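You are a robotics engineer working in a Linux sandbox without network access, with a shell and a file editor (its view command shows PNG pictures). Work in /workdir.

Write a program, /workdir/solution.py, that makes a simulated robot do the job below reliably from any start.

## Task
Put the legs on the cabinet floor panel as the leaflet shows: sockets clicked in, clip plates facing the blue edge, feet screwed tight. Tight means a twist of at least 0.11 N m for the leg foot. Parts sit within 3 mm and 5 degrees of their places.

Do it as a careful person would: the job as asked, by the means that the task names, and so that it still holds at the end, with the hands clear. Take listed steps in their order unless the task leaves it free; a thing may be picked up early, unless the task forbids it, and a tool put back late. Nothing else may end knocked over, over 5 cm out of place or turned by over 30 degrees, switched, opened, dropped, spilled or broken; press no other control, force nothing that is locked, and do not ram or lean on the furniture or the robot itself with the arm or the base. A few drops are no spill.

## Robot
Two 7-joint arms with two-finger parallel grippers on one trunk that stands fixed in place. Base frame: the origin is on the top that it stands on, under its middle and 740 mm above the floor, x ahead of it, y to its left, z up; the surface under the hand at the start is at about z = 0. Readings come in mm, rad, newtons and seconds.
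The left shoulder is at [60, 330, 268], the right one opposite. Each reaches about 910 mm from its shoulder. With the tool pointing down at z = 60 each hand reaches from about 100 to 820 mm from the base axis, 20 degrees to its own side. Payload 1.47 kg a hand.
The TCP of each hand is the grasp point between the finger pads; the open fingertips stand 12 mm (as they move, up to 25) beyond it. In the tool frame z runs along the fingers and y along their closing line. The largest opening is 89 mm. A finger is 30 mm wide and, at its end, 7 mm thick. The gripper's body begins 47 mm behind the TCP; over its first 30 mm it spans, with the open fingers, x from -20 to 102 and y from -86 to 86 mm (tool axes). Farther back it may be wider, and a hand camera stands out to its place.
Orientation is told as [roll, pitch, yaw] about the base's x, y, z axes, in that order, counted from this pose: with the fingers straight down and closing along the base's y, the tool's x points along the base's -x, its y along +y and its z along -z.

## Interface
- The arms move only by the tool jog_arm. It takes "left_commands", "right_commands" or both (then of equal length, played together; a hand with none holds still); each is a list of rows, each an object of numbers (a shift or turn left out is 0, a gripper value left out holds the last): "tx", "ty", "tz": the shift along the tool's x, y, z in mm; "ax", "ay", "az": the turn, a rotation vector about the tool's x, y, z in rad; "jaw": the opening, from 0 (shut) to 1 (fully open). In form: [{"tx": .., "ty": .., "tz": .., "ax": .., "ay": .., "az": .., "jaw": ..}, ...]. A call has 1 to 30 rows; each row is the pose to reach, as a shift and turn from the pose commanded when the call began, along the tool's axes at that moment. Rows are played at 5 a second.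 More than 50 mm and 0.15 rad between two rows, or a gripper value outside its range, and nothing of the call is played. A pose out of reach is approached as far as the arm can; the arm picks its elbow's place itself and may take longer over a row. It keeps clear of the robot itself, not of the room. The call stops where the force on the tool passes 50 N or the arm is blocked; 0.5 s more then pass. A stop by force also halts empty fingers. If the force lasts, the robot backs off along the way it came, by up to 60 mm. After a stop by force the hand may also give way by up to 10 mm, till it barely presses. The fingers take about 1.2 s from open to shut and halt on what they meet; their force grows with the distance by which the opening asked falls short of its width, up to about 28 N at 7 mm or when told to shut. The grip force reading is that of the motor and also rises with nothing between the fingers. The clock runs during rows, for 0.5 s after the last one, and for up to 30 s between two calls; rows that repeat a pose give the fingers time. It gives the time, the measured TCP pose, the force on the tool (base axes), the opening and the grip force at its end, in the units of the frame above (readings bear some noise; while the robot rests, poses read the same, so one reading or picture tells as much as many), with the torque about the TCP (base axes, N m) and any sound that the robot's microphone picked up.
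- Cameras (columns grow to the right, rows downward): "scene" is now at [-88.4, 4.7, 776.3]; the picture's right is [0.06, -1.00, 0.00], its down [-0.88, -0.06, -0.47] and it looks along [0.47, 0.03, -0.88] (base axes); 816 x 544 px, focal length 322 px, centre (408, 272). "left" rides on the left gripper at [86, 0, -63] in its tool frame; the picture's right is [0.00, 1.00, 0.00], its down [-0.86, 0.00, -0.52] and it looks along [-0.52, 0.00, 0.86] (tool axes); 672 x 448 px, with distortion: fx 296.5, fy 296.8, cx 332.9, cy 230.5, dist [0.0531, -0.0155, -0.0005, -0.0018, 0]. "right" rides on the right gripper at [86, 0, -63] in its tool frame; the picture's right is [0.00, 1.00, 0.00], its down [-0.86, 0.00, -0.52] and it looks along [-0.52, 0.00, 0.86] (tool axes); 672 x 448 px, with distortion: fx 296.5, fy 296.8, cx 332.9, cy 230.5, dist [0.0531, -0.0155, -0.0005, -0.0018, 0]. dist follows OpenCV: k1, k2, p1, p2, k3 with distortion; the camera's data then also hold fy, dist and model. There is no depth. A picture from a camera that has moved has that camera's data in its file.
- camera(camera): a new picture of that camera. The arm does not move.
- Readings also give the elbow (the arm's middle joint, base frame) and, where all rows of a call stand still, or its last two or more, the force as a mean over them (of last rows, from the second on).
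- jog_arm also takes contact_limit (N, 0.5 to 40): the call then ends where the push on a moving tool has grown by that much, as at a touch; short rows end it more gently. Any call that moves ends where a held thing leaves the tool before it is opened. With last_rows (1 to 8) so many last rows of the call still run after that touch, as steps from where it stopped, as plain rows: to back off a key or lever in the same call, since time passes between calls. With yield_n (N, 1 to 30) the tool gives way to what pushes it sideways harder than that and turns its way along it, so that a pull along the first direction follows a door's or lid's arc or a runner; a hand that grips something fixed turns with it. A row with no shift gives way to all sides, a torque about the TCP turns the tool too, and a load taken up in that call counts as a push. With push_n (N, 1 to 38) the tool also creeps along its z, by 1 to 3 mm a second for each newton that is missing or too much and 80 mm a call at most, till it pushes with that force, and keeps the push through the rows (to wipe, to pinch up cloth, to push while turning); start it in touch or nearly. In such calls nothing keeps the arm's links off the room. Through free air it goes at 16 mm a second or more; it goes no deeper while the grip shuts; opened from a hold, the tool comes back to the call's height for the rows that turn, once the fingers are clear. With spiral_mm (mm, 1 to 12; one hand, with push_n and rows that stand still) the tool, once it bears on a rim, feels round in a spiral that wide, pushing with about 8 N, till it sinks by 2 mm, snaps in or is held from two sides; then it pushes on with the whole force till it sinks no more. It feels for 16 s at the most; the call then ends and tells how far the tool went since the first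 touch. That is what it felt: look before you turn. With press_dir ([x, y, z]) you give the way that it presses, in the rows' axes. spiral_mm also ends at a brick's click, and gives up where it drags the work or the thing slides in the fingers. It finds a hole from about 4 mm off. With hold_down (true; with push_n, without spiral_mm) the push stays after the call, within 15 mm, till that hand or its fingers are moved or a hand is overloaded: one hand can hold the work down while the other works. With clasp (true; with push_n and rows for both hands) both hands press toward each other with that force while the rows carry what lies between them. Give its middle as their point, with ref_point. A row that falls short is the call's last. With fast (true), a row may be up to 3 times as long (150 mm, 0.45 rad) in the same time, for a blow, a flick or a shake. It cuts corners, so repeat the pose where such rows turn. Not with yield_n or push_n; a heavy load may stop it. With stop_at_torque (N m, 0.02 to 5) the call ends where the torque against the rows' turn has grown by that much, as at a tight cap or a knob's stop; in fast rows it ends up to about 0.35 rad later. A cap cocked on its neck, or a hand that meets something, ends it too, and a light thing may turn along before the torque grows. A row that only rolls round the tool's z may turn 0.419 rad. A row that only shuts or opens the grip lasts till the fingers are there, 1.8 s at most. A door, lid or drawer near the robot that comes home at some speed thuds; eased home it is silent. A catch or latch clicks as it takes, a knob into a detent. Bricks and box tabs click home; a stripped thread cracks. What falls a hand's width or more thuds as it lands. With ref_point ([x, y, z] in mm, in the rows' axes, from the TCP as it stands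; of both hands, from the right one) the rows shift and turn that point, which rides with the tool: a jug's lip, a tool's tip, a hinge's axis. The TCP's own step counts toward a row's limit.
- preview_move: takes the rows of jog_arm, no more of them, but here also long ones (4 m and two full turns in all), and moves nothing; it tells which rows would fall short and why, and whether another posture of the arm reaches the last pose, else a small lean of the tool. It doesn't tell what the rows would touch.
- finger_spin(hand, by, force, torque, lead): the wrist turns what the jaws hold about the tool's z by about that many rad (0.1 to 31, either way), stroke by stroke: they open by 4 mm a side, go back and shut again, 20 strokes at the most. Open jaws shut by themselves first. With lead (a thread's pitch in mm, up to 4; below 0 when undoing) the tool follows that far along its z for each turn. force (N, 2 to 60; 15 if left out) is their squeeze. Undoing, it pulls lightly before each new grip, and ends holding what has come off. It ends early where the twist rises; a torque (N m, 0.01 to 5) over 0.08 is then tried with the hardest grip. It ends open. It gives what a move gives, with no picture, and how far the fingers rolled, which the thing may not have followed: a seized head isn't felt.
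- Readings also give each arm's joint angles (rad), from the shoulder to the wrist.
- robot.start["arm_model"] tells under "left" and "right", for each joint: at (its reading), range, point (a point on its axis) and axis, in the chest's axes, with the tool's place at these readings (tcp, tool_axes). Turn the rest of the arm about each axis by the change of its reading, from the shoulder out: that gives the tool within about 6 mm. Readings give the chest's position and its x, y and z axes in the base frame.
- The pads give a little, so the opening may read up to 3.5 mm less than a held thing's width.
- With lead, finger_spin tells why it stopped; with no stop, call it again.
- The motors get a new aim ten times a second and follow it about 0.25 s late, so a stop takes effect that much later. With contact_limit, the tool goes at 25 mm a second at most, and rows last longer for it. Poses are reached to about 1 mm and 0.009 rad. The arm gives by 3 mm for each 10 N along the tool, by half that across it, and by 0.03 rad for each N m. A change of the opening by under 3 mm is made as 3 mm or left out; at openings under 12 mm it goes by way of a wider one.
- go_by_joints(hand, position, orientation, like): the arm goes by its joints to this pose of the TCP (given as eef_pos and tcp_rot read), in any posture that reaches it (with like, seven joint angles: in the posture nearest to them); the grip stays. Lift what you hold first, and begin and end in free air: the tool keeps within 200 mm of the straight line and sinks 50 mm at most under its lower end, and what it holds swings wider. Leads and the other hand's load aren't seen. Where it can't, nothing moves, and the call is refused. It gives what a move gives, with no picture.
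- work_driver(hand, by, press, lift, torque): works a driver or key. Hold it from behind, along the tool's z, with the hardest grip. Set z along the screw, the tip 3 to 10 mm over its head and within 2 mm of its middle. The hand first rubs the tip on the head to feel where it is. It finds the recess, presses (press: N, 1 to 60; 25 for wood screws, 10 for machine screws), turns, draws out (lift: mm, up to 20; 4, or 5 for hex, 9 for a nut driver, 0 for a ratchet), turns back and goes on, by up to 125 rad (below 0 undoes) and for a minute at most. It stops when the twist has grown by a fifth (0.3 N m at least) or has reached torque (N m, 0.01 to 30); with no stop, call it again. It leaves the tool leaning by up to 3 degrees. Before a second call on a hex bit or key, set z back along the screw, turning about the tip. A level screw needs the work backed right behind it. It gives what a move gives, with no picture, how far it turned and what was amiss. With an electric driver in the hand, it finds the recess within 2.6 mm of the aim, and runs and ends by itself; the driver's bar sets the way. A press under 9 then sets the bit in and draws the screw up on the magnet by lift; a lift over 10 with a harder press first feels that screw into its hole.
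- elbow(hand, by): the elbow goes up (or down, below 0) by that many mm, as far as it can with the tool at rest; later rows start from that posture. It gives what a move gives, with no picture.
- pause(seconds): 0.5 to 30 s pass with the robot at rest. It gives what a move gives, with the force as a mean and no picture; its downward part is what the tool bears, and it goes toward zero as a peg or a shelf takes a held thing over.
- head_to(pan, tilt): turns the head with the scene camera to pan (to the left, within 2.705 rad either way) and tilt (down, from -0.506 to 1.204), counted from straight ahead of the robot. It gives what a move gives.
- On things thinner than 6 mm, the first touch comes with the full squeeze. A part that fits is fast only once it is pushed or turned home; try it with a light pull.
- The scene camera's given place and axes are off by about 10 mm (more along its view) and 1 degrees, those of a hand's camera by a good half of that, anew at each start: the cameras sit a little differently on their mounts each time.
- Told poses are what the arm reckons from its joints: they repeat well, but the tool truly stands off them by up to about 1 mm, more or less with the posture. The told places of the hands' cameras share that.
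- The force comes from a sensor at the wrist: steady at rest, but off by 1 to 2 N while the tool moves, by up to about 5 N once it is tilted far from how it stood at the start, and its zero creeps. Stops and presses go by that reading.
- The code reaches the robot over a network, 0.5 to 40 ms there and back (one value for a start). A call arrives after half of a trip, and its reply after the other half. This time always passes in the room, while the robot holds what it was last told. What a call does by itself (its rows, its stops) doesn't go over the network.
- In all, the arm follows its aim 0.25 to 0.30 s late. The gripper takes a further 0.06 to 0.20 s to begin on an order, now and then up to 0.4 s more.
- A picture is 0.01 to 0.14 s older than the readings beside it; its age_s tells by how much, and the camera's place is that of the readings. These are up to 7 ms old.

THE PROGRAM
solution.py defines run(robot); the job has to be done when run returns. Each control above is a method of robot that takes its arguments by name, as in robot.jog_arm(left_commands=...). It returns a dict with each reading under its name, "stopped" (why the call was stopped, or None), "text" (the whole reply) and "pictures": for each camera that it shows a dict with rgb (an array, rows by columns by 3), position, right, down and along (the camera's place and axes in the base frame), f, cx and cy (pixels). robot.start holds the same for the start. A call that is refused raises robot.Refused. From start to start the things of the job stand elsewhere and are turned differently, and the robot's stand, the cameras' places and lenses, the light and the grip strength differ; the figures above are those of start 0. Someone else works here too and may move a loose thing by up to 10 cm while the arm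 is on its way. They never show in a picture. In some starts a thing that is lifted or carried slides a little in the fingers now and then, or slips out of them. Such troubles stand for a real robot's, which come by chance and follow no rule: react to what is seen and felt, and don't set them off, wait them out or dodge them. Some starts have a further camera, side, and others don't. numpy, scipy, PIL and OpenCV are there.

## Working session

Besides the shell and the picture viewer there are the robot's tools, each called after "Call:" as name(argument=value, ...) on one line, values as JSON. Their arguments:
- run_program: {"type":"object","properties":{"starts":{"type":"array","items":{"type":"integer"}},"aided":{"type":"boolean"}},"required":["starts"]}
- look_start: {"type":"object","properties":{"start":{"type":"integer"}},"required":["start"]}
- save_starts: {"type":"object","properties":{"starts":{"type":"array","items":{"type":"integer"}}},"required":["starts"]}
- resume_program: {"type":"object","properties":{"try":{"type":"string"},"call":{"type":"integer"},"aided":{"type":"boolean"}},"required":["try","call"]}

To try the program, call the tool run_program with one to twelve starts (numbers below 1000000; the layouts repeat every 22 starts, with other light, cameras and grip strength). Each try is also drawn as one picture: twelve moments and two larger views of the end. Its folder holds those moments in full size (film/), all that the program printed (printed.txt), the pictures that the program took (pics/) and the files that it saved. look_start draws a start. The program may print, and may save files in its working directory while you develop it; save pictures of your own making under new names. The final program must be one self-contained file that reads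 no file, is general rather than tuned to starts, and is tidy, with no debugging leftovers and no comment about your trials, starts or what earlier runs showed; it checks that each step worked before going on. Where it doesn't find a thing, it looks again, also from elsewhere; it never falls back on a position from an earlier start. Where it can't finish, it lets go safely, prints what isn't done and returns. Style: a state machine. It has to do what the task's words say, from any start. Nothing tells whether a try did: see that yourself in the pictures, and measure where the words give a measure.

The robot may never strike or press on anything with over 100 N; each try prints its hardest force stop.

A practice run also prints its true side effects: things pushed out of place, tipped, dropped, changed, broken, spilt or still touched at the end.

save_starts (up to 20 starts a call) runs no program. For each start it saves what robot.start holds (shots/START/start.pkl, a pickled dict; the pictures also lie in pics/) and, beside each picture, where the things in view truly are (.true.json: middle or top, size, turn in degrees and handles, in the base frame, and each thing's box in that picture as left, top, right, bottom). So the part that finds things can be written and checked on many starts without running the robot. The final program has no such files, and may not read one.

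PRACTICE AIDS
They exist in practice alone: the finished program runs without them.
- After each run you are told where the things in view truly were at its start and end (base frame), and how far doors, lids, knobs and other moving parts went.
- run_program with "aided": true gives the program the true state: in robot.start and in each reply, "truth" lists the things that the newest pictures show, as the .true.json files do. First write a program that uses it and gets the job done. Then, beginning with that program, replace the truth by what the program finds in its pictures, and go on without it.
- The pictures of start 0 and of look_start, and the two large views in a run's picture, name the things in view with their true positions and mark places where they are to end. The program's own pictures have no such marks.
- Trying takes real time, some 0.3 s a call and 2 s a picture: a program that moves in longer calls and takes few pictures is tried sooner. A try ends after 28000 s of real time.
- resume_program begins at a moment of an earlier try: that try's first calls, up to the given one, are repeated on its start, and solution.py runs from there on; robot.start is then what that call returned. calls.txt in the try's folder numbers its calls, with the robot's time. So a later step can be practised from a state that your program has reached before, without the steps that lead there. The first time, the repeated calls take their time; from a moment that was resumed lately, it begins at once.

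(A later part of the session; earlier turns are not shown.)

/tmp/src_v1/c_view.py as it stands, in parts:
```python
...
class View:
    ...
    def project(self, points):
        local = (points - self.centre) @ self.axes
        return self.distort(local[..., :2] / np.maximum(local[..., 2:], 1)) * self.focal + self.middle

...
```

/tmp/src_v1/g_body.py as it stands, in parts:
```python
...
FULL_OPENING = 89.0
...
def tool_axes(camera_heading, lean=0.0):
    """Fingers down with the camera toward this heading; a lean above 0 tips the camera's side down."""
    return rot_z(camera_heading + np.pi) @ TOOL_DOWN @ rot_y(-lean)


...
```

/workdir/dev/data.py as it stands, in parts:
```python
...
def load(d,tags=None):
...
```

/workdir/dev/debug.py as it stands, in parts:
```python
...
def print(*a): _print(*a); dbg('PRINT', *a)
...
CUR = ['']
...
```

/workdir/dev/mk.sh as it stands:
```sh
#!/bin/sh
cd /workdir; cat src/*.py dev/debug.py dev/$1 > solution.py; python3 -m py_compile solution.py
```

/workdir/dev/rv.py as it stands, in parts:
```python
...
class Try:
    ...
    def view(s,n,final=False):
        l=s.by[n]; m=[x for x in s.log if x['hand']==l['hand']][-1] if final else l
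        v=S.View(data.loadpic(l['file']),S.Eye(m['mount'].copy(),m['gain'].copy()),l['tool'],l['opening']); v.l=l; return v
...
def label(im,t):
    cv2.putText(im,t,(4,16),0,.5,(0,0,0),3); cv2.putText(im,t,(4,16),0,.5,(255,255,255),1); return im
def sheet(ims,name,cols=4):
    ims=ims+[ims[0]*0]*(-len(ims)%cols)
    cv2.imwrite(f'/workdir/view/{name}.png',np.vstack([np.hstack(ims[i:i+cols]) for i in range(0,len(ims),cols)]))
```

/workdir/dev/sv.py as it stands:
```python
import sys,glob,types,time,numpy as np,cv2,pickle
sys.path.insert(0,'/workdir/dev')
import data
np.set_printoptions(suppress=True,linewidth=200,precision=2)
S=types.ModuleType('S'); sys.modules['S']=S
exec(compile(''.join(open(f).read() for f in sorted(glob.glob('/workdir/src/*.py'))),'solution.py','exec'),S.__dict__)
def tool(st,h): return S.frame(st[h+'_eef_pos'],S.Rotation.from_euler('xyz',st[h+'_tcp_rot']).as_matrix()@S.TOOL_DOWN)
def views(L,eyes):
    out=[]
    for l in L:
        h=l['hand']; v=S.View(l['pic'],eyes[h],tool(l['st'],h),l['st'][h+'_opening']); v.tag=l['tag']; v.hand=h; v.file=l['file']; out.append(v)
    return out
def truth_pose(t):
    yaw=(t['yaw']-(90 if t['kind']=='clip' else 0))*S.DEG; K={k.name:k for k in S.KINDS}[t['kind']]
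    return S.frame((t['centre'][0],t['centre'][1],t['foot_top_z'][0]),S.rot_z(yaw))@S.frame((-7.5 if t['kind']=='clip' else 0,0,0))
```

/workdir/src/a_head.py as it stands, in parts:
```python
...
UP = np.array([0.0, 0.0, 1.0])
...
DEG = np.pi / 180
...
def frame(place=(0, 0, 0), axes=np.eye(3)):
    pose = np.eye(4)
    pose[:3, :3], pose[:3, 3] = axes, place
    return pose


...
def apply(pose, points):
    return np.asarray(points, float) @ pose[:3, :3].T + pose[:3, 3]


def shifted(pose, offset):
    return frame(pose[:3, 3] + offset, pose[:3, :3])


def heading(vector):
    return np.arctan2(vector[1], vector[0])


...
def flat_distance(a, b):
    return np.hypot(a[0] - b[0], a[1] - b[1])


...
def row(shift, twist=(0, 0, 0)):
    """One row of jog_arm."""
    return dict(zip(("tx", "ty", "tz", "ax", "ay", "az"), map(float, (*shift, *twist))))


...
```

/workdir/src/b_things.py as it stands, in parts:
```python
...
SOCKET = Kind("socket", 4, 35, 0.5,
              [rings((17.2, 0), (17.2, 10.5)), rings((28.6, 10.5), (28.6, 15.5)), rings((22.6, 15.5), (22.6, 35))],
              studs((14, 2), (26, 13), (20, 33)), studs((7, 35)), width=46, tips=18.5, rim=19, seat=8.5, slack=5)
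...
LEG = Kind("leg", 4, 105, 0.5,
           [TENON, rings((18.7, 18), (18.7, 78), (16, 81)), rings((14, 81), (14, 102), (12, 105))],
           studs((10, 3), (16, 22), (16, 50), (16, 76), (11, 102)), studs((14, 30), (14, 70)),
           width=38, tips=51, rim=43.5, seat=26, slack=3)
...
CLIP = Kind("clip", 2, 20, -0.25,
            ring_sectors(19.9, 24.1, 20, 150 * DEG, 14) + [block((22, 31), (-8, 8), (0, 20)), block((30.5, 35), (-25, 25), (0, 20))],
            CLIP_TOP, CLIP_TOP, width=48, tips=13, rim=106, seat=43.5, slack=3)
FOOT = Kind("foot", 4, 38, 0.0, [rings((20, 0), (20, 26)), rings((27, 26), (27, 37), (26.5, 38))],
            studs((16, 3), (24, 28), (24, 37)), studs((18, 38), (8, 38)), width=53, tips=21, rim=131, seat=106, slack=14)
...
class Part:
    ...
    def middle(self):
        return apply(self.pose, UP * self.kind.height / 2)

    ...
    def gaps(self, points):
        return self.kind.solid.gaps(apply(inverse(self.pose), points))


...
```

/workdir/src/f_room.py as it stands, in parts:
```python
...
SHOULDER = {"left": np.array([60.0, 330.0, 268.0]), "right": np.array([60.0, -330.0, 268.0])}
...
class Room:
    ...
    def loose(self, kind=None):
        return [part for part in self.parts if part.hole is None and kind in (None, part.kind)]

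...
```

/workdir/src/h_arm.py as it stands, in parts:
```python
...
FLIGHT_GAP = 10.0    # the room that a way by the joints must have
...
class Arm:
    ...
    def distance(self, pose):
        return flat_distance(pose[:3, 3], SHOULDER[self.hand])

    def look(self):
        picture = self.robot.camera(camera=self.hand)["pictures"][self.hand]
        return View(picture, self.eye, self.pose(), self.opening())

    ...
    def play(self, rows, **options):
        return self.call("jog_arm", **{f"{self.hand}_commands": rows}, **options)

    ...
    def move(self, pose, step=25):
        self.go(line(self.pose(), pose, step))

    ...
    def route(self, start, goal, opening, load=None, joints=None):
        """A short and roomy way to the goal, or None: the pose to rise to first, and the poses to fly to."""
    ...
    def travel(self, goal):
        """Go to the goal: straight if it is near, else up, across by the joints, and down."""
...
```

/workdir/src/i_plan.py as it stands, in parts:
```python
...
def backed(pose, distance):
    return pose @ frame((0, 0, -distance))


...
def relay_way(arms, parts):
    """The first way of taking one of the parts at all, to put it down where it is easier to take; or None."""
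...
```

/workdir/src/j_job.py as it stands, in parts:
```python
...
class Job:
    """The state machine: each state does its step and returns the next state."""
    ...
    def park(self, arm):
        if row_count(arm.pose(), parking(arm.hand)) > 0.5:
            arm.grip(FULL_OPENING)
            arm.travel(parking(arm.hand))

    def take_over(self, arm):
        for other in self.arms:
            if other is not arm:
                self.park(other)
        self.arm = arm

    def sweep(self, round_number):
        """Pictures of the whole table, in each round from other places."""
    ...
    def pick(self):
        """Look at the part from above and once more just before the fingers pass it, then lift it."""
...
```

```bash
cd /workdir; python3 -c "
import json,glob
f=sorted(glob.glob('shots/0/pics/*.true.json'))[0]; d=json.load(open(f)); print(str(d)[:1200])
"; cat dev/x30.py | head -40
```

```text
{'time_s': 0.0, 'things': [{'name': 'cabinet leg', 'centre': [295.0, 476.0, 52.0], 'size': [38.0, 38.0, 104.0], 'yaw': -79.0, 'tilt': 0, 'foot_top_z': [0.0, 105.0], 'box': [614, -4, 683, 28]}, {'name': 'toe kick clip', 'centre': [551.0, 410.0, 10.0], 'size': [50.0, 55.0, 20.0], 'yaw': 154.0, 'tilt': 0, 'foot_top_z': [0.0, 20.0], 'box': [460, 221, 517, 267]}, {'name': 'cabinet leg', 'centre': [443.0, -160.0, 52.0], 'size': [38.0, 38.0, 104.0], 'yaw': -157.0, 'tilt': 0, 'foot_top_z': [0.0, 105.0], 'box': [-20, 142, 31, 191]}, {'name': 'toe kick clip', 'centre': [394.0, -287.0, 10.0], 'size': [50.0, 55.0, 20.0], 'yaw': 160.0, 'tilt': 0, 'foot_top_z': [0.0, 20.0]}, {'name': 'cabinet leg', 'centre': [418.0, 347.0, 52.0], 'size': [38.0, 38.0, 104.0], 'yaw': 95.0, 'tilt': 0, 'foot_top_z': [0.0, 105.0], 'box': [444, 126, 517, 186]}, {'name': 'cabinet leg', 'centre': [64.0,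 -204.0, 52.0], 'size': [38.0, 38.0, 104.0], 'yaw': 142.0, 'tilt': 0, 'foot_top_z': [0.0, 105.0]}, {'name': 'leg socket', 'centre': [432.0, 455.0, 18.0], 'size': [58.0, 58.0, 35.0], 'yaw': 167.0, 'tilt': 0, 'foot_top_z': [0.0, 35.0], 'box': [528, 128, 594, 182]}, {'name': 'leg foot', 'centre': [162.0, 393.0, 19.0], 'size'

def run(robot):
    readings = dict(robot.start)
    arm = Arm(robot, 'right', readings); other = Arm(robot, 'left', readings)
    out = []
    for a in (other, arm):
        a.move(shifted(a.pose(), UP * max(0, 350 - a.pose()[2, 3]))); a.fly(parking(a.hand))
    P = frame((400, -120, 200), tool_axes(60 * DEG))
    arm.fly(P)
    cmd = np.zeros(6)
    keys = ("tx", "ty", "tz", "ax", "ay", "az")
    def step(tag, *ds, **opt):
        nonlocal cmd
        rows = [dict(zip(keys, map(float, d))) for d in ds]
        r = arm.play(rows, **opt)
        cmd = cmd + np.array(ds[-1], float)
        rel = inverse(P) @ arm.pose()
        meas = np.r_[rel[:3, 3], turn_vector(rel[:3, :3])]
        out.append((tag, cmd.copy(), meas, arm.read('joint angles'), r['t']))
        if len(out) == 1: _print(r['text']); _print({k: v for k, v in r.items() if k not in ('text', 'pictures')})
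    z = np.zeros(6); e = np.eye(6)
    for _ in range(4): step('null', z)
    for i, d in ((0, .3), (1, .3), (2, .3), (5, .002)):
        for s, n in ((1, 10), (-1, 20), (1, 10)):
            for _ in range(n): step(f'{keys[i]}{s:+d}', e[i] * d * s)
    for _ in range(4):
        step('up', -20 * e[2]); step('down', 20 * e[2])
    for _ in range(4):
        d = np.array([4, 4, -15, 0, 0, 0]); step('sl up', d); step('sl down', -d)
    for _ in range(4):
        d = np.array([4, 4, -15, 0, 0, 0]); step('loop', d, d, z, z)
    for _ in range(4): step('null', z, z, z)
    for _ in range(10): step('feel', e[2], 2 * e[2], 3 * e[2], contact_limit=4)
    pickle.dump(out, open('steps.pkl', 'wb'))
```

```bash
cd /workdir; cat > dev/x40.py <<'EOF'

NAMES = {'cabinet leg': LEG, 'leg socket': SOCKET, 'leg foot': FOOT, 'toe kick clip': CLIP}
def _run(robot):
    truths = []
    cam = robot.camera
    class R:
        def __getattr__(s, n): return getattr(robot, n)
        def camera(s, **k):
            r = cam(**k); truths.append(r.get('truth')); return r
    job = Job(R())
    state = job.survey
    while state.__name__ != 'choose':
        try: state = state()
        except Setback as e: print(e); state = job.recover
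    rng = np.random.default_rng(int(abs(job.room.panel[0, 3] * 1000 + robot.start['left_eef_pos'][0] * 10)))
    room = job.room
    kinds = [SOCKET, LEG, CLIP, FOOT]; rng.shuffle(kinds)
    for kind, spot in zip(kinds, [(-60, 110), (-60, -110), (60, 110), (60, -110)]):
        try:
            way = relay_way(job.arms, room.loose(kind))
            arm, job.part, job.grip, job.hole = way
            job.take_over(arm)
            if job.pick().__name__ != 'put_down': continue
            p = apply(room.panel, (*spot, rng.uniform(170, 230)))
            for _ in range(20):
                pose = frame(p, tool_axes(heading(p - SHOULDER[arm.hand]) + rng.uniform(-1, 1), rng.uniform(-25, 25) * DEG))
                if arm.gaps([pose], 60)[0] > 15: break
            arm.travel(pose)
            arm.load = None
            d = rng.uniform(-12, 12, 3) * (1, 1, 0)
            arm.play([dict(row(d * k), jaw=0.9) for k in (1, 2, 3)])
            arm.play([row((0, 0, 0))] * 10)
            arm.move(shifted(arm.pose(), UP * 60))
        except Setback as e: print(e)
    CUR[0] = 'sweep'
    for arm in job.arms: job.park(arm)
    n0 = len(truths)
    job.sweep(0)
    things = {tuple(t['centre']): t for T in truths[n0:] for t in (T or []) if t['name'] in NAMES}
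    strays = [t for t in things.values() if t['tilt'] > 3 or not any(flat_distance(t['centre'], q.middle()) < 15 for q in room.parts)]
    for t in strays: print(t)
    for t in strays: room.parts.append(Part(SOCKET, frame(np.array(t['centre']) - UP * 17)))
    for i, t in enumerate(strays):
        CUR[0] = f'close{i}'
        c = np.array(t['centre'])
        for arm in sorted(job.arms, key=lambda a: a.distance(frame(c)))[:1]:
            job.take_over(arm)
            for side in (0, 100, -100):
                for lean, dist in ((15, 140), (0, 160), (0, 210)):
                    pose = backed(frame(c, tool_axes(heading(c - SHOULDER[arm.hand]) + side * DEG, lean * DEG)), dist)
                    if arm.gaps([pose], FULL_OPENING)[0] > FLIGHT_GAP and arm.route(arm.pose(), pose, FULL_OPENING):
                        try: arm.travel(pose); arm.look()
                        except Setback as e: print(e)
                        break
    pickle.dump((truths, strays), open('truths.pkl', 'wb'))
EOF
dev/mk.sh x40.py
```

```text
(no output)
```

Call:
run_program(starts=[0,1,2,4,5,6,7,8], aided=true)

```text
start 0: the program ran to its end; ended at 242 s after 145 calls; force stops 0; side effects: legs leg0 on the floor; picture: runs/027_start0/film.png
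truly, at the start (base frame, mm): cabinet leg middle [295.0, 476.0, 52.0], turned -79.0 degrees; toe kick clip middle [551.0, 410.0, 10.0], turned 154.0 degrees; cabinet leg middle [443.0, -160.0, 52.0], turned -157.0 degrees; toe kick clip middle [394.0, -287.0, 10.0], turned 160.0 degrees; cabinet leg middle [418.0, 347.0, 52.0], turned 95.0 degrees; cabinet leg middle [64.0, -204.0, 52.0], turned 142.0 degrees; leg socket middle [432.0, 455.0, 18.0], turned 167.0 degrees; leg foot middle [162.0, 393.0, 19.0], turned 163.0 degrees; leg socket middle [198.0, -167.0, 18.0], turned -1.0 degrees; leg foot middle [236.0, -417.0, 19.0], turned -14.0 degrees; leg socket middle [185.0, 304.0, 18.0], turned 169.0 degrees; leg foot middle [451.0, 577.0, 19.0], turned -92.0 degrees; leg socket middle [549.0, -232.0, 18.0], turned 60.0 degrees; leg foot middle [502.0, -388.0, 19.0], turned -55.0 degrees; leaflet middle [601.0, 108.0, 133.0], turned -90.0 degrees
truly, at the end (base frame, mm): cabinet leg middle [-222.0, 117.0, -721.0], turned 3.0 degrees; toe kick clip middle [248.0, -1.0, 29.0], turned -141.0 degrees; cabinet leg middle [443.0, -160.0, 52.0], turned -157.0 degrees; toe kick clip middle [394.0, -287.0, 10.0], turned 160.0 degrees; cabinet leg middle [418.0, 347.0, 52.0], turned 95.0 degrees; cabinet leg middle [64.0, -204.0, 52.0], turned 142.0 degrees; leg socket middle [432.0, 455.0, 18.0], turned 167.0 degrees; leg foot middle [313.0, -104.0, 43.0], turned 13.0 degrees; leg socket middle [198.0, -167.0, 18.0], turned -1.0 degrees; leg foot middle [236.0, -417.0, 19.0], turned -14.0 degrees; leg socket middle [260.0, 389.0, 18.0], turned -75.0 degrees; leg foot middle [451.0, 577.0, 19.0], turned -92.0 degrees; leg foot middle [502.0, -388.0, 19.0], turned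 -55.0 degrees; leaflet middle [601.0, 108.0, 133.0], turned -90.0 degrees
{'name': 'cabinet leg', 'centre': [-222.0, 117.0, -721.0], 'size': [38.0, 38.0, 104.0], 'yaw': 3.0, 'tilt': 90, 'foot_top_z': [-742.0, -699.0]}
{'name': 'toe kick clip', 'centre': [248.0, -1.0, 29.0], 'size': [50.0, 55.0, 20.0], 'yaw': -141.0, 'tilt': 0, 'foot_top_z': [19.0, 39.0]}
{'name': 'leg foot', 'centre': [313.0, -104.0, 43.0], 'size': [54.0, 54.0, 38.0], 'yaw': 13.0, 'tilt': 75, 'foot_top_z': [3.0, 83.0]}

start 1: the program ran to its end; ended at 264 s after 164 calls; force stops 0; side effects: none; picture: runs/027_start1/film.png
truly, at the start (base frame, mm): cabinet leg middle [664.0, 284.0, 52.0], turned 77.0 degrees; toe kick clip middle [346.0, 225.0, 10.0], turned -126.0 degrees; cabinet leg middle [596.0, -390.0, 52.0], turned -171.0 degrees; toe kick clip middle [208.0, -335.0, 10.0], turned 29.0 degrees; cabinet leg middle [434.0, 341.0, 52.0], turned 38.0 degrees; cabinet leg middle [194.0, -201.0, 52.0], turned 124.0 degrees; leg socket middle [416.0, 451.0, 18.0], turned 175.0 degrees; leg foot middle [295.0, 417.0, 19.0], turned 61.0 degrees; leg socket middle [379.0, -520.0, 18.0], turned -82.0 degrees; leg foot middle [113.0, -462.0, 19.0], turned 52.0 degrees; leg socket middle [173.0, 161.0, 18.0], turned 132.0 degrees; leg foot middle [560.0, 229.0, 19.0], turned 61.0 degrees; leg socket middle [307.0, -344.0, 18.0], turned 94.0 degrees; leg foot middle [470.0, -405.0, 19.0], turned 23.0 degrees; leaflet middle [621.0, -69.0, 133.0], turned -94.0 degrees
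truly, at the end (base frame, mm): cabinet leg middle [513.0, -193.0, 33.0], turned -6.0 degrees; toe kick clip middle [305.0, -26.0, 29.0], turned 159.0 degrees; cabinet leg middle [596.0, -390.0, 52.0], turned -171.0 degrees; toe kick clip middle [208.0, -335.0, 10.0], turned 29.0 degrees; cabinet leg middle [434.0, 341.0, 52.0], turned 38.0 degrees; cabinet leg middle [194.0, -201.0, 52.0], turned 124.0 degrees; leg socket middle [240.0, -62.0, 37.0], turned 150.0 degrees; leg foot middle [286.0, 68.0, 38.0], turned 88.0 degrees; leg socket middle [379.0, -520.0, 18.0], turned -82.0 degrees; leg foot middle [113.0, -462.0, 19.0], turned 52.0 degrees; leg socket middle [173.0, 161.0, 18.0], turned 132.0 degrees; leg foot middle [560.0, 229.0, 19.0], turned 61.0 degrees; leg socket middle [307.0, -344.0, 18.0], turned 94.0 degrees; leg foot middle [470.0, -405.0, 19.0], turned 23.0 degrees; leaflet middle [623.0, -69.0, 133.0], turned -93.0 degrees
{'name': 'cabinet leg', 'centre': [513.0, -193.0, 33.0], 'size': [38.0, 38.0, 104.0], 'yaw': -6.0, 'tilt': 88, 'foot_top_z': [5.0, 61.0]}
{'name': 'toe kick clip', 'centre': [305.0, -26.0, 29.0], 'size': [50.0, 55.0, 20.0], 'yaw': 159.0, 'tilt': 180, 'foot_top_z': [19.0, 39.0]}
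{'name': 'leg socket', 'centre': [240.0, -62.0, 37.0], 'size': [58.0, 58.0, 35.0], 'yaw': 150.0, 'tilt': 0, 'foot_top_z': [19.0, 54.0]}
{'name': 'leg foot', 'centre': [286.0, 68.0, 38.0], 'size': [54.0, 54.0, 38.0], 'yaw': 88.0, 'tilt': 180, 'foot_top_z': [19.0, 57.0]}

start 2: the program ran to its end; ended at 263 s after 165 calls; force stops 0; side effects: none; picture: runs/027_start2/film.png
truly, at the start (base frame, mm): cabinet leg middle [345.0, 343.0, 52.0], turned 61.0 degrees; toe kick clip middle [81.0, 164.0, 10.0], turned 157.0 degrees; cabinet leg middle [526.0, -429.0, 52.0], turned 163.0 degrees; toe kick clip middle [130.0, -52.0, 10.0], turned -134.0 degrees; cabinet leg middle [470.0, 431.0, 52.0], turned -172.0 degrees; cabinet leg middle [418.0, -321.0, 52.0], turned -75.0 degrees; leg socket middle [340.0, 435.0, 18.0], turned -13.0 degrees; leg foot middle [427.0, 358.0, 19.0], turned 7.0 degrees; leg socket middle [522.0, -332.0, 18.0], turned -152.0 degrees; leg foot middle [245.0, -376.0, 19.0], turned 176.0 degrees; leg socket middle [571.0, 327.0, 18.0], turned 61.0 degrees; leg foot middle [210.0, 313.0, 19.0], turned 118.0 degrees; leg socket middle [383.0, -236.0, 18.0], turned 180.0 degrees; leg foot middle [198.0, -257.0, 19.0], turned -56.0 degrees; leaflet middle [558.0, 1.0, 133.0], turned -91.0 degrees
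truly, at the end (base frame, mm): cabinet leg middle [344.0, 350.0, 52.0], turned 57.0 degrees; toe kick clip middle [346.0, -175.0, 31.0], turned 64.0 degrees; cabinet leg middle [526.0, -429.0, 52.0], turned 163.0 degrees; toe kick clip middle [130.0, -52.0, 10.0], turned -134.0 degrees; cabinet leg middle [380.0, 311.0, 19.0], turned 116.0 degrees; cabinet leg middle [418.0, -321.0, 52.0], turned -75.0 degrees; leg socket middle [340.0, 435.0, 18.0], turned -13.0 degrees; leg foot middle [221.0, 166.0, 35.0], turned -107.0 degrees; leg socket middle [522.0, -332.0, 18.0], turned -152.0 degrees; leg foot middle [245.0, -376.0, 19.0], turned 176.0 degrees; leg socket middle [248.0, -18.0, 37.0], turned 143.0 degrees; leg foot middle [210.0, 313.0, 19.0], turned 118.0 degrees; leg socket middle [383.0, -236.0, 18.0], turned 180.0 degrees; leg foot middle [198.0, -257.0, 19.0], turned -56.0 degrees; leaflet middle [559.0, 1.0, 133.0], turned -91.0 degrees
{'name': 'toe kick clip', 'centre': [346.0, -175.0, 31.0], 'size': [50.0, 55.0, 20.0], 'yaw': 64.0, 'tilt': 177, 'foot_top_z': [19.0, 43.0]}
{'name': 'cabinet leg', 'centre': [380.0, 311.0, 19.0], 'size': [38.0, 38.0, 104.0], 'yaw': 116.0, 'tilt': 90, 'foot_top_z': [-6.0, 44.0]}
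{'name': 'leg foot', 'centre': [221.0, 166.0, 35.0], 'size': [54.0, 54.0, 38.0], 'yaw': -107.0, 'tilt': 50, 'foot_top_z': [-6.0, 76.0]}
{'name': 'leg socket', 'centre': [248.0, -18.0, 37.0], 'size': [58.0, 58.0, 35.0], 'yaw': 143.0, 'tilt': 180, 'foot_top_z': [19.0, 54.0]}

start 4: the program ran to its end; ended at 234 s after 146 calls; force stops 0; side effects: none; picture: runs/027_start4/film.png
truly, at the start (base frame, mm): cabinet leg middle [367.0, 271.0, 52.0], turned -121.0 degrees; toe kick clip middle [336.0, 466.0, 10.0], turned -141.0 degrees; cabinet leg middle [397.0, -464.0, 52.0], turned 175.0 degrees; toe kick clip middle [291.0, -284.0, 10.0], turned -164.0 degrees; cabinet leg middle [305.0, 339.0, 52.0], turned -41.0 degrees; cabinet leg middle [509.0, -455.0, 52.0], turned -110.0 degrees; leg socket middle [119.0, -8.0, 18.0], turned 58.0 degrees; leg foot middle [407.0, 379.0, 19.0], turned -91.0 degrees; leg socket middle [435.0, -264.0, 18.0], turned 67.0 degrees; leg socket middle [250.0, 215.0, 18.0], turned 15.0 degrees; leg foot middle [613.0, 293.0, 19.0], turned -84.0 degrees; leg socket middle [361.0, -375.0, 18.0], turned -160.0 degrees; leg foot middle [169.0, -212.0, 19.0], turned 50.0 degrees; leaflet middle [605.0, -55.0, 133.0], turned -91.0 degrees
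truly, at the end (base frame, mm): cabinet leg middle [367.0, 271.0, 52.0], turned -121.0 degrees; toe kick clip middle [366.0, 23.0, 29.0], turned 174.0 degrees; cabinet leg middle [397.0, -464.0, 52.0], turned 175.0 degrees; toe kick clip middle [291.0, -284.0, 10.0], turned -164.0 degrees; cabinet leg middle [155.0, 148.0, 19.0], turned -83.0 degrees; cabinet leg middle [509.0, -455.0, 52.0], turned -110.0 degrees; leg socket middle [119.0, -8.0, 18.0], turned 58.0 degrees; leg foot middle [481.0, -256.0, 28.0], turned -146.0 degrees; leg socket middle [430.0, -272.0, 18.0], turned 77.0 degrees; leg socket middle [300.0, 236.0, 18.0], turned 16.0 degrees; leg foot middle [613.0, 293.0, 19.0], turned -84.0 degrees; leg socket middle [361.0, -375.0, 18.0], turned -160.0 degrees; leg foot middle [169.0, -212.0, 19.0], turned 50.0 degrees; leaflet middle [605.0, -55.0, 133.0], turned -91.0 degrees
{'name': 'toe kick clip', 'centre': [366.0, 23.0, 29.0], 'size': [50.0, 55.0, 20.0], 'yaw': 174.0, 'tilt': 0, 'foot_top_z': [19.0, 39.0]}
{'name': 'cabinet leg', 'centre': [155.0, 148.0, 19.0], 'size': [38.0, 38.0, 104.0], 'yaw': -83.0, 'tilt': 90, 'foot_top_z': [-2.0, 40.0]}
{'name': 'leg foot', 'centre': [481.0, -256.0, 28.0], 'size': [54.0, 54.0, 38.0], 'yaw': -146.0, 'tilt': 156, 'foot_top_z': [-4.0, 61.0]}

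start 5: the program ran to its end; ended at 229 s after 145 calls; force stops 0; side effects: none; picture: runs/027_start5/film.png
truly, at the start (base frame, mm): cabinet leg middle [195.0, 339.0, 52.0], turned 54.0 degrees; cabinet leg middle [478.0, -230.0, 52.0], turned -157.0 degrees; toe kick clip middle [167.0, -157.0, 10.0], turned 79.0 degrees; cabinet leg middle [367.0, 521.0, 52.0], turned 100.0 degrees; cabinet leg middle [482.0, -305.0, 52.0], turned 124.0 degrees; leg socket middle [90.0, 68.0, 18.0], turned -177.0 degrees; leg foot middle [433.0, 438.0, 19.0], turned 43.0 degrees; leg socket middle [284.0, -183.0, 18.0], turned 139.0 degrees; leg foot middle [266.0, -393.0, 19.0], turned 99.0 degrees; leg socket middle [548.0, 434.0, 18.0], turned 153.0 degrees; leg foot middle [276.0, 418.0, 19.0], turned -46.0 degrees; leg socket middle [383.0, -177.0, 18.0], turned 150.0 degrees; leg foot middle [603.0, -178.0, 19.0], turned 133.0 degrees; leaflet middle [574.0, 128.0, 133.0], turned -87.0 degrees
truly, at the end (base frame, mm): cabinet leg middle [195.0, 339.0, 52.0], turned 54.0 degrees; toe kick clip middle [230.0, -60.0, 46.0], turned 177.0 degrees; toe kick clip middle [167.0, -157.0, 10.0], turned 79.0 degrees; cabinet leg middle [370.0, 157.0, 38.0], turned 53.0 degrees; cabinet leg middle [482.0, -305.0, 52.0], turned 124.0 degrees; leg socket middle [90.0, 68.0, 18.0], turned -177.0 degrees; leg foot middle [433.0, 438.0, 19.0], turned 43.0 degrees; leg socket middle [284.0, -183.0, 18.0], turned 139.0 degrees; leg foot middle [266.0, -393.0, 19.0], turned 99.0 degrees; leg socket middle [595.0, 453.0, 18.0], turned 152.0 degrees; leg foot middle [352.0, 222.0, 43.0], turned -58.0 degrees; leaflet middle [574.0, 128.0, 133.0], turned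 -87.0 degrees
{'name': 'cabinet leg', 'centre': [370.0, 157.0, 38.0], 'size': [38.0, 38.0, 104.0], 'yaw': 53.0, 'tilt': 90, 'foot_top_z': [13.0, 63.0]}
{'name': 'leg foot', 'centre': [352.0, 222.0, 43.0], 'size': [54.0, 54.0, 38.0], 'yaw': -58.0, 'tilt': 75, 'foot_top_z': [2.0, 85.0]}
{'name': 'toe kick clip', 'centre': [230.0, -60.0, 46.0], 'size': [50.0, 55.0, 20.0], 'yaw': 177.0, 'tilt': 90, 'foot_top_z': [19.0, 74.0]}

start 6: the program ran to its end; ended at 198 s after 124 calls; force stops 0; side effects: none; picture: runs/027_start6/film.png
truly, at the start (base frame, mm): cabinet leg middle [372.0, 326.0, 52.0], turned -124.0 degrees; toe kick clip middle [142.0, 255.0, 10.0], turned 71.0 degrees; cabinet leg middle [323.0, -265.0, 52.0], turned 77.0 degrees; toe kick clip middle [250.0, -363.0, 10.0], turned -88.0 degrees; cabinet leg middle [570.0, 281.0, 52.0], turned -157.0 degrees; cabinet leg middle [530.0, -510.0, 52.0], turned -51.0 degrees; leg socket middle [483.0, 258.0, 18.0], turned -148.0 degrees; leg foot middle [367.0, 455.0, 19.0], turned 71.0 degrees; leg socket middle [419.0, -377.0, 18.0], turned 164.0 degrees; leg socket middle [97.0, 106.0, 18.0], turned 136.0 degrees; leg foot middle [270.0, 191.0, 19.0], turned -149.0 degrees; leg socket middle [384.0, -556.0, 18.0], turned -132.0 degrees; leg foot middle [248.0, -287.0, 19.0], turned -19.0 degrees; leaflet middle [614.0, -41.0, 133.0], turned -87.0 degrees
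truly, at the end (base frame, mm): 
the leg slipped out of the fingers
the leg slipped out of the fingers

start 7: the program ran to its end; ended at 214 s after 135 calls; force stops 0; side effects: none; picture: runs/027_start7/film.png
truly, at the start (base frame, mm): cabinet leg middle [520.0, 398.0, 52.0], turned -94.0 degrees; toe kick clip middle [637.0, 418.0, 10.0], turned 129.0 degrees; cabinet leg middle [455.0, -351.0, 52.0], turned 34.0 degrees; toe kick clip middle [79.0, -231.0, 10.0], turned 143.0 degrees; cabinet leg middle [416.0, 450.0, 52.0], turned -150.0 degrees; cabinet leg middle [614.0, -319.0, 52.0], turned 69.0 degrees; leg socket middle [190.0, 275.0, 18.0], turned 7.0 degrees; leg foot middle [98.0, 34.0, 19.0], turned -85.0 degrees; leg socket middle [303.0, -182.0, 18.0], turned -36.0 degrees; leg foot middle [204.0, -248.0, 19.0], turned 25.0 degrees; leg socket middle [329.0, 571.0, 18.0], turned -139.0 degrees; leg foot middle [322.0, 452.0, 19.0], turned 143.0 degrees; leg socket middle [514.0, -182.0, 18.0], turned -20.0 degrees; leg foot middle [343.0, -293.0, 19.0], turned 52.0 degrees; leaflet middle [615.0, 88.0, 133.0], turned -92.0 degrees
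truly, at the end (base frame, mm): cabinet leg middle [520.0, 399.0, 52.0], turned -95.0 degrees; toe kick clip middle [535.0, 456.0, 10.0], turned -126.0 degrees; cabinet leg middle [455.0, -351.0, 52.0], turned 34.0 degrees; toe kick clip middle [79.0, -231.0, 10.0], turned 143.0 degrees; cabinet leg middle [416.0, 450.0, 52.0], turned -150.0 degrees; cabinet leg middle [614.0, -319.0, 52.0], turned 69.0 degrees; leg socket middle [190.0, 275.0, 18.0], turned 7.0 degrees; leg foot middle [98.0, 34.0, 19.0], turned -85.0 degrees; leg socket middle [303.0, -182.0, 18.0], turned -36.0 degrees; leg foot middle [204.0, -248.0, 19.0], turned 25.0 degrees; leg socket middle [329.0, 571.0, 18.0], turned -139.0 degrees; leg foot middle [319.0, -79.0, 38.0], turned 98.0 degrees; leg foot middle [343.0, -293.0, 19.0], turned 52.0 degrees; leaflet middle [615.0, 88.0, 133.0], turned -92.0 degrees
the clip slipped out of the fingers
the clip slipped out of the fingers
{'name': 'toe kick clip', 'centre': [535.0, 456.0, 10.0], 'size': [50.0, 55.0, 20.0], 'yaw': -126.0, 'tilt': 180, 'foot_top_z': [0.0, 20.0]}
{'name': 'leg foot', 'centre': [319.0, -79.0, 38.0], 'size': [54.0, 54.0, 38.0], 'yaw': 98.0, 'tilt': 180, 'foot_top_z': [19.0, 57.0]}

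start 8: the program ran to its end; ended at 213 s after 141 calls; force stops 0; side effects: none; picture: runs/027_start8/film.png
truly, at the start (base frame, mm): cabinet leg middle [578.0, 497.0, 52.0], turned 105.0 degrees; toe kick clip middle [258.0, 510.0, 10.0], turned -5.0 degrees; cabinet leg middle [531.0, -253.0, 52.0], turned 169.0 degrees; toe kick clip middle [214.0, -371.0, 10.0], turned -179.0 degrees; cabinet leg middle [419.0, 309.0, 52.0], turned 97.0 degrees; cabinet leg middle [618.0, -209.0, 52.0], turned -121.0 degrees; leg socket middle [425.0, 498.0, 18.0], turned 24.0 degrees; leg foot middle [190.0, 113.0, 19.0], turned -111.0 degrees; leg foot middle [212.0, -284.0, 19.0], turned 100.0 degrees; leg socket middle [322.0, 352.0, 18.0], turned -91.0 degrees; leg foot middle [221.0, 315.0, 19.0], turned -105.0 degrees; leg socket middle [301.0, -270.0, 18.0], turned -64.0 degrees; leg foot middle [502.0, -385.0, 19.0], turned -111.0 degrees; leaflet middle [612.0, 50.0, 133.0], turned -88.0 degrees
truly, at the end (base frame, mm):
```

```bash
cd /workdir; for s in 6 7 8; do echo "--- $s"; grep -n "^==\|PRINT\|left the tool" runs/027_start$s/debug.txt | cut -c1-200 | head -20; tail -3 runs/027_start$s/debug.txt | cut -c1-200; done
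```

```text
--- 6
1:== survey cpu1
26:== calibrate_closely cpu10
47:== pick cpu27 left socket [483.5, 257.6, 0.0] hole None lean 0 room 17 op 60
65:== pick cpu29 left leg [570.4, 281.2, 0.0] hole None lean 0 room 17 op 52
79:   73 t126 l go_  [571.0 281.7 285.8] [-0.2 -0.1 177.3] F[0.2 -0.3 -0.3] T[0.05 0.03 0.00] op0.0 stopped (left hand): the held thing left the tool; the commanded pose is now the measured one thud
80:PRINT the leg slipped out of the fingers
81:== pick cpu31 left clip [135.7, 257.5, 0.0] hole None lean 30 room 15 op 62
92:PRINT the leg slipped out of the fingers
93:== pick cpu32 left foot [366.9, 455.8, 0.0] hole None lean 0 room 17 op 67
   122 look
   123 t198 r go_  [293.7 -465.5 349.6] [-0.3 0.1 149.9] F[0.2 -0.2 -0.2] T[0.02 0.05 0.01] op88.8  
   124 look
--- 7
1:== survey cpu1
26:== calibrate_closely cpu9
49:== pick cpu26 left clip [631.5, 414.5, 0.0] hole None lean 0 room 17 op 62
63:   59 t108 l jog7  [628.6 413.7 307.1] [-0.4 0.4 -141.4] F[0.2 -0.2 0.6] T[0.03 0.04 -0.01] op33.5 stopped in row 7 (left hand): the held thing left the tool; the commanded pose is now the measured
64:PRINT the clip slipped out of the fingers
65:== pick cpu27 left leg [519.5, 399.0, 0.0] hole None lean 0 room 17 op 52
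75:PRINT the clip slipped out of the fingers
76:== pick cpu28 left socket [328.6, 572.2, 0.0] hole None lean 0 room 17 op 60
86:== pick cpu30 left foot [322.0, 452.8, 0.0] hole None lean 0 room 17 op 67
130:PRINT {'name': 'toe kick clip', 'centre': [535.0, 456.0, 10.0], 'size': [50.0, 55.0, 20.0], 'yaw': -126.0, 'tilt': 180, 'foot_top_z': [0.0, 20.0]}
131:PRINT {'name': 'leg foot', 'centre': [319.0, -79.0, 38.0], 'size': [54.0, 54.0, 38.0], 'yaw': 98.0, 'tilt': 180, 'foot_top_z': [19.0, 57.0]}
   133 look
   134 t214 r go_  [339.6 -109.0 172.6] [0.0 -14.9 123.9] F[0.0 0.0 -0.2] T[0.00 0.00 0.01] op88.9  
   135 look
--- 8
1:== survey cpu1
26:== calibrate_closely cpu9
49:== pick cpu25 left socket [322.0, 351.7, 0.0] hole None lean 0 room 17 op 60
70:== pick cpu27 left foot [220.3, 314.8, 0.0] hole None lean 20 room 17 op 67
91:== pick cpu29 left clip [257.6, 517.2, 0.0] hole None lean 0 room 17 op 62
110:== pick cpu30 left leg [417.9, 307.8, 0.0] hole None lean 0 room 17 op 52
   139 look
   140 t213 r go_  [293.3 -465.4 350.3] [-0.1 0.0 150.1] F[0.1 -0.1 0.0] T[0.02 0.02 0.00] op88.8  
   141 look
```

View /workdir/runs/027_start8/film.png

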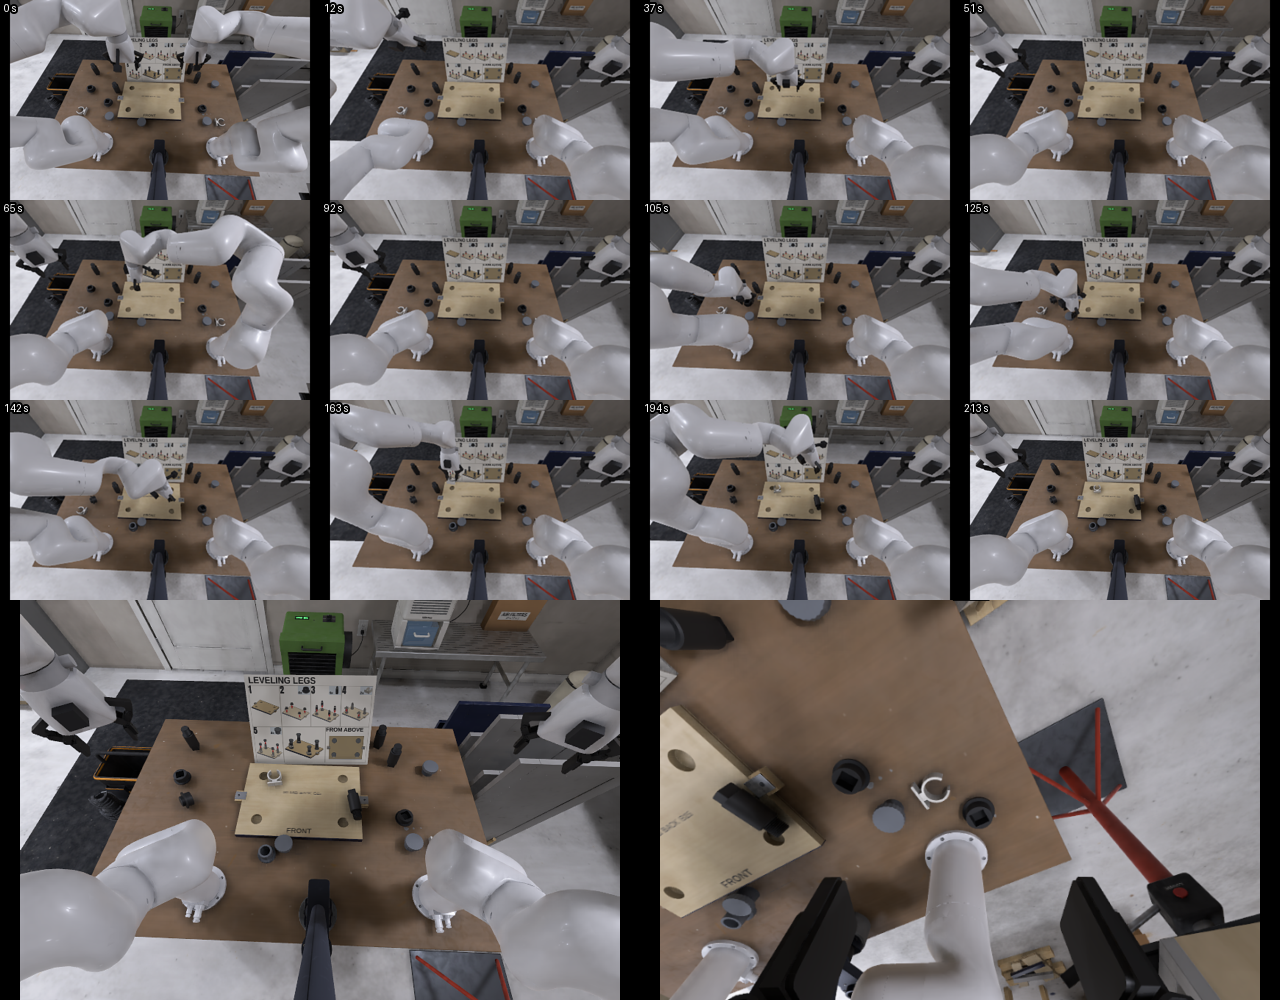

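```bash
cd /workdir/dev; cat > t50.py <<'EOF'
from rv import *
ims=[]
for d in sorted(glob.glob('/workdir/runs/027_*')):
    tag=d.split('/')[-1]; T=Try(tag); tr,st=pickle.load(open(d+'/truths.pkl','rb'))
    print(tag,[len(t or []) for t in tr][-22:])
    for i,t in enumerate(st):
        c=np.array(t['centre'])
        for l in T.log:
            if l['state']==f'close{i}':
                v=T.view(l['n']); p=v.project(c[None])[0]; w=int(296*75/np.linalg.norm(v.centre-c)); x0,y0=np.clip(p.astype(int)-w,0,np.array([672,448])-2*w)
                ims.append(label(cv2.resize((255*(v.rgb[y0:y0+2*w,x0:x0+2*w,::-1]/255.)**.7).astype(np.uint8),(170,170),interpolation=cv2.INTER_AREA),f'{tag[9:]}.{i} t{t["tilt"]}'))
sheet(ims,'a',9)
EOF
python3 t50.py
```

```text
027_start0 [14, 14, 14, 15, 15, 15, 14, 15, 15, 14, 14, 14, 14, 14, 14, 14, 15, 15, 15, 15, 15, 15]
027_start1 [14, 14, 14, 14, 14, 14, 14, 14, 14, 14, 15, 15, 15, 15, 15, 15, 15, 15, 15, 15, 15, 15]
027_start2 [14, 14, 15, 14, 14, 14, 14, 15, 14, 14, 15, 15, 15, 15, 15, 15, 15, 15, 15, 15, 15, 15]
027_start4 [13, 13, 13, 13, 13, 14, 13, 14, 14, 14, 15, 14, 14, 15, 15, 15, 14, 14, 14, 15, 15, 14]
027_start5 [14, 14, 15, 13, 15, 15, 14, 14, 14, 14, 14, 14, 14, 15, 15, 15, 15, 15, 15, 15, 15, 15]
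027_start6 [13, 13, 13, 13, 13, 13, 13, 12, 12, 12, 12, 12, 0, 0, 0, 0, 0, 0, 0, 0, 0, 0]
027_start7 [14, 14, 14, 14, 14, 14, 14, 15, 15, 14, 14, 14, 14, 14, 14, 14, 15, 15, 15, 15, 15, 15]
027_start8 [14, 14, 14, 14, 14, 14, 0, 0, 0, 0, 0, 0, 0, 0, 0, 0, 0, 0, 0, 0, 0, 0]
```

View /workdir/view/a.png

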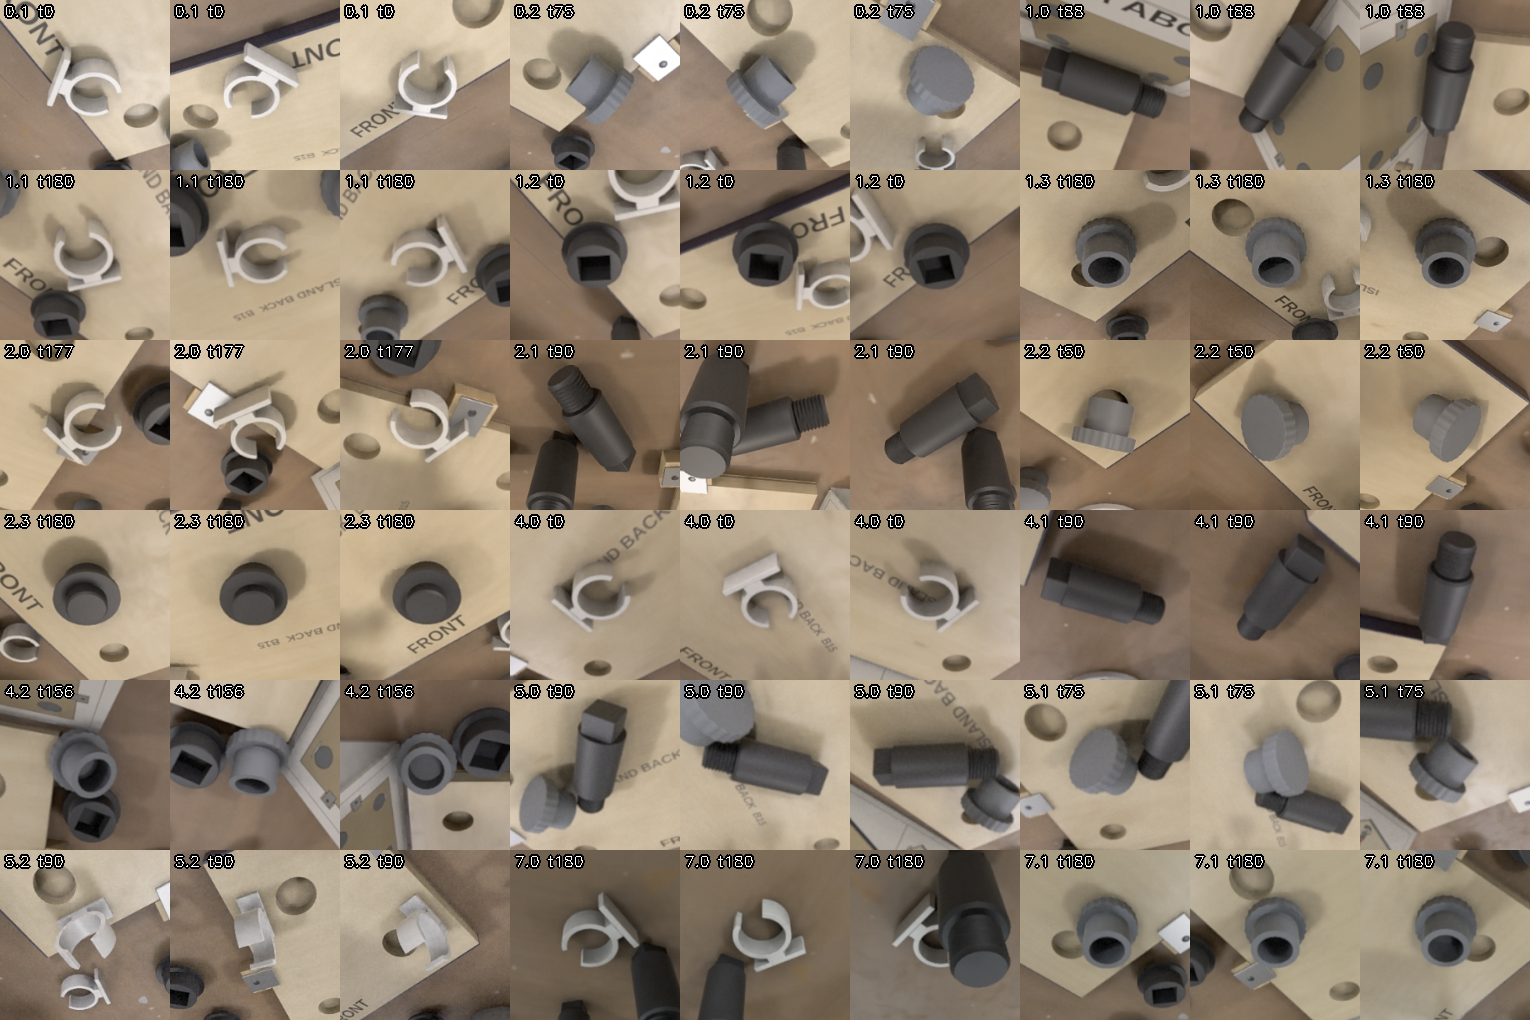

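```bash
cd /workdir; f=runs/026_start11/debug.txt; n=$(grep -n "PRINT" $f | head -1 | cut -d: -f1); sed -n "$((n-14)),$((n+32))p" $f | cut -c1-250; grep PRINT $f | cut -c1-120 | uniq -c | head -20
```

```text
== choose cpu38
  loose [('l', 183.0, 551.0, 1.0), ('f', 71.0, 432.0, 1.0), ('l', 383.0, 615.0, 0.8), ('c', 159.0, 393.0, 0.8), ('f', 144.0, -68.0, 0.8), ('f', 412.0, -185.0, 1.0), ('c', 47.0, -133.0, 1.0), ('l', 52.0, -203.0, 1.0), ('f', 52.0, 228.0, 0.9), ('l', 32
== pick cpu39 left leg [52.4, -202.5, 0.0] hole 0 lean 30 room 17 op 52
   177 t283 l jog1  [343.0 30.1 144.0] [0.5 -1.1 39.8] F[0.0 0.1 0.7] T[-0.02 0.01 0.00] op52.1  
   178 t284 l jog1  [343.4 30.9 169.0] [0.4 -1.1 39.8] F[0.2 -0.2 0.9] T[0.01 0.04 0.00] op52.1  
   179 t289 l go_  [104.8 -169.3 158.0] [-0.2 -30.1 -147.6] F[0.5 -0.6 1.7] T[0.12 0.00 -0.03] op52.1  
   180 look
   181 t290 l jog1 cont8 [97.5 -175.2 141.6] [-0.2 -30.1 -147.7] F[0.4 0.1 2.3] T[0.03 -0.06 0.02] op52.1  
   182 look
   183 t291 l jog1  [98.0 -176.3 142.2] [0.7 -29.8 -148.6] F[0.4 0.0 1.9] T[0.04 -0.02 0.00] op52.1  
   184 t292 l jog2  [97.8 -175.4 142.1] [0.6 -29.8 -148.6] F[0.6 0.2 2.0] T[0.02 0.00 0.01] op52.1  
   185 t297 l jog21 cont6 [63.8 -196.5 72.5] [0.6 -29.8 -148.6] F[0.0 0.2 0.0] T[-0.02 0.00 0.02] op52.1  
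   186 t298 l jog1  [63.8 -196.5 72.4] [0.6 -29.8 -148.6] F[0.0 0.1 0.2] T[-0.02 -0.02 0.01] op37.7  
   187 t300 l jog5  [69.7 -192.5 109.9] [0.6 -29.8 -148.5] F[-0.2 0.2 -0.7] T[-0.05 -0.03 0.03] op37.7  
PRINT Setback: the left arm did not arrive: it fell short
== recover cpu40
   188 t300 l jog6  [69.6 -192.7 109.8] [0.6 -29.8 -148.6] F[-0.1 0.3 -0.7] T[-0.05 -0.01 0.03] op37.7  
== aim cpu40
PRINT Setback: the left arm has no free way
== recover cpu40
   189 t301 l jog7  [69.6 -192.7 109.8] [0.6 -29.8 -148.6] F[-0.2 0.4 -0.7] T[-0.06 -0.02 0.03] op37.7  
== aim cpu40
PRINT Setback: the left arm has no free way
== recover cpu40
   190 t302 l jog7  [69.6 -192.7 109.8] [0.6 -29.8 -148.6] F[-0.2 0.3 -0.7] T[-0.05 -0.03 0.03] op37.7  
== aim cpu40
== put_down cpu40
PRINT Setback: the left arm has no free way
== recover cpu41
   191 t304 l jog7  [69.6 -192.7 109.8] [0.6 -29.8 -148.6] F[-0.2 0.3 -0.7] T[-0.05 -0.02 0.03] op37.7  
== put_down cpu41
PRINT Setback: the left arm has no free way
== recover cpu42
   192 t305 l jog7  [69.6 -192.7 109.8] [0.6 -29.8 -148.6] F[-0.2 0.3 -0.7] T[-0.04 -0.02 0.03] op37.7  
== put_down cpu42
PRINT Setback: the left arm has no free way
== recover cpu42
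   193 t307 l jog7  [69.6 -192.7 109.8] [0.6 -29.8 -148.6] F[-0.3 0.2 -0.7] T[-0.03 -0.04 0.02] op37.7  
== put_down cpu42
PRINT Setback: the left arm has no free way
== recover cpu43
   194 t308 l jog7  [69.6 -192.7 109.8] [0.6 -29.8 -148.6] F[-0.2 0.3 -0.6] T[-0.04 -0.03 0.03] op37.7  
== put_down cpu43
PRINT Setback: the left arm has no free way
== recover cpu44
   195 t310 l jog7  [69.6 -192.7 109.8] [0.6 -29.8 -148.6] F[-0.3 0.1 -0.8] T[-0.03 -0.03 0.02] op37.7  
== put_down cpu44
      1 PRINT Setback: the left arm did not arrive: it fell short
     40 PRINT Setback: the left arm has no free way
      1 PRINT Not done: leg 1, leg 2, leg 3, leg 4, clip 1, clip 2, foot 1, foot 2, foot 3, foot 4
```

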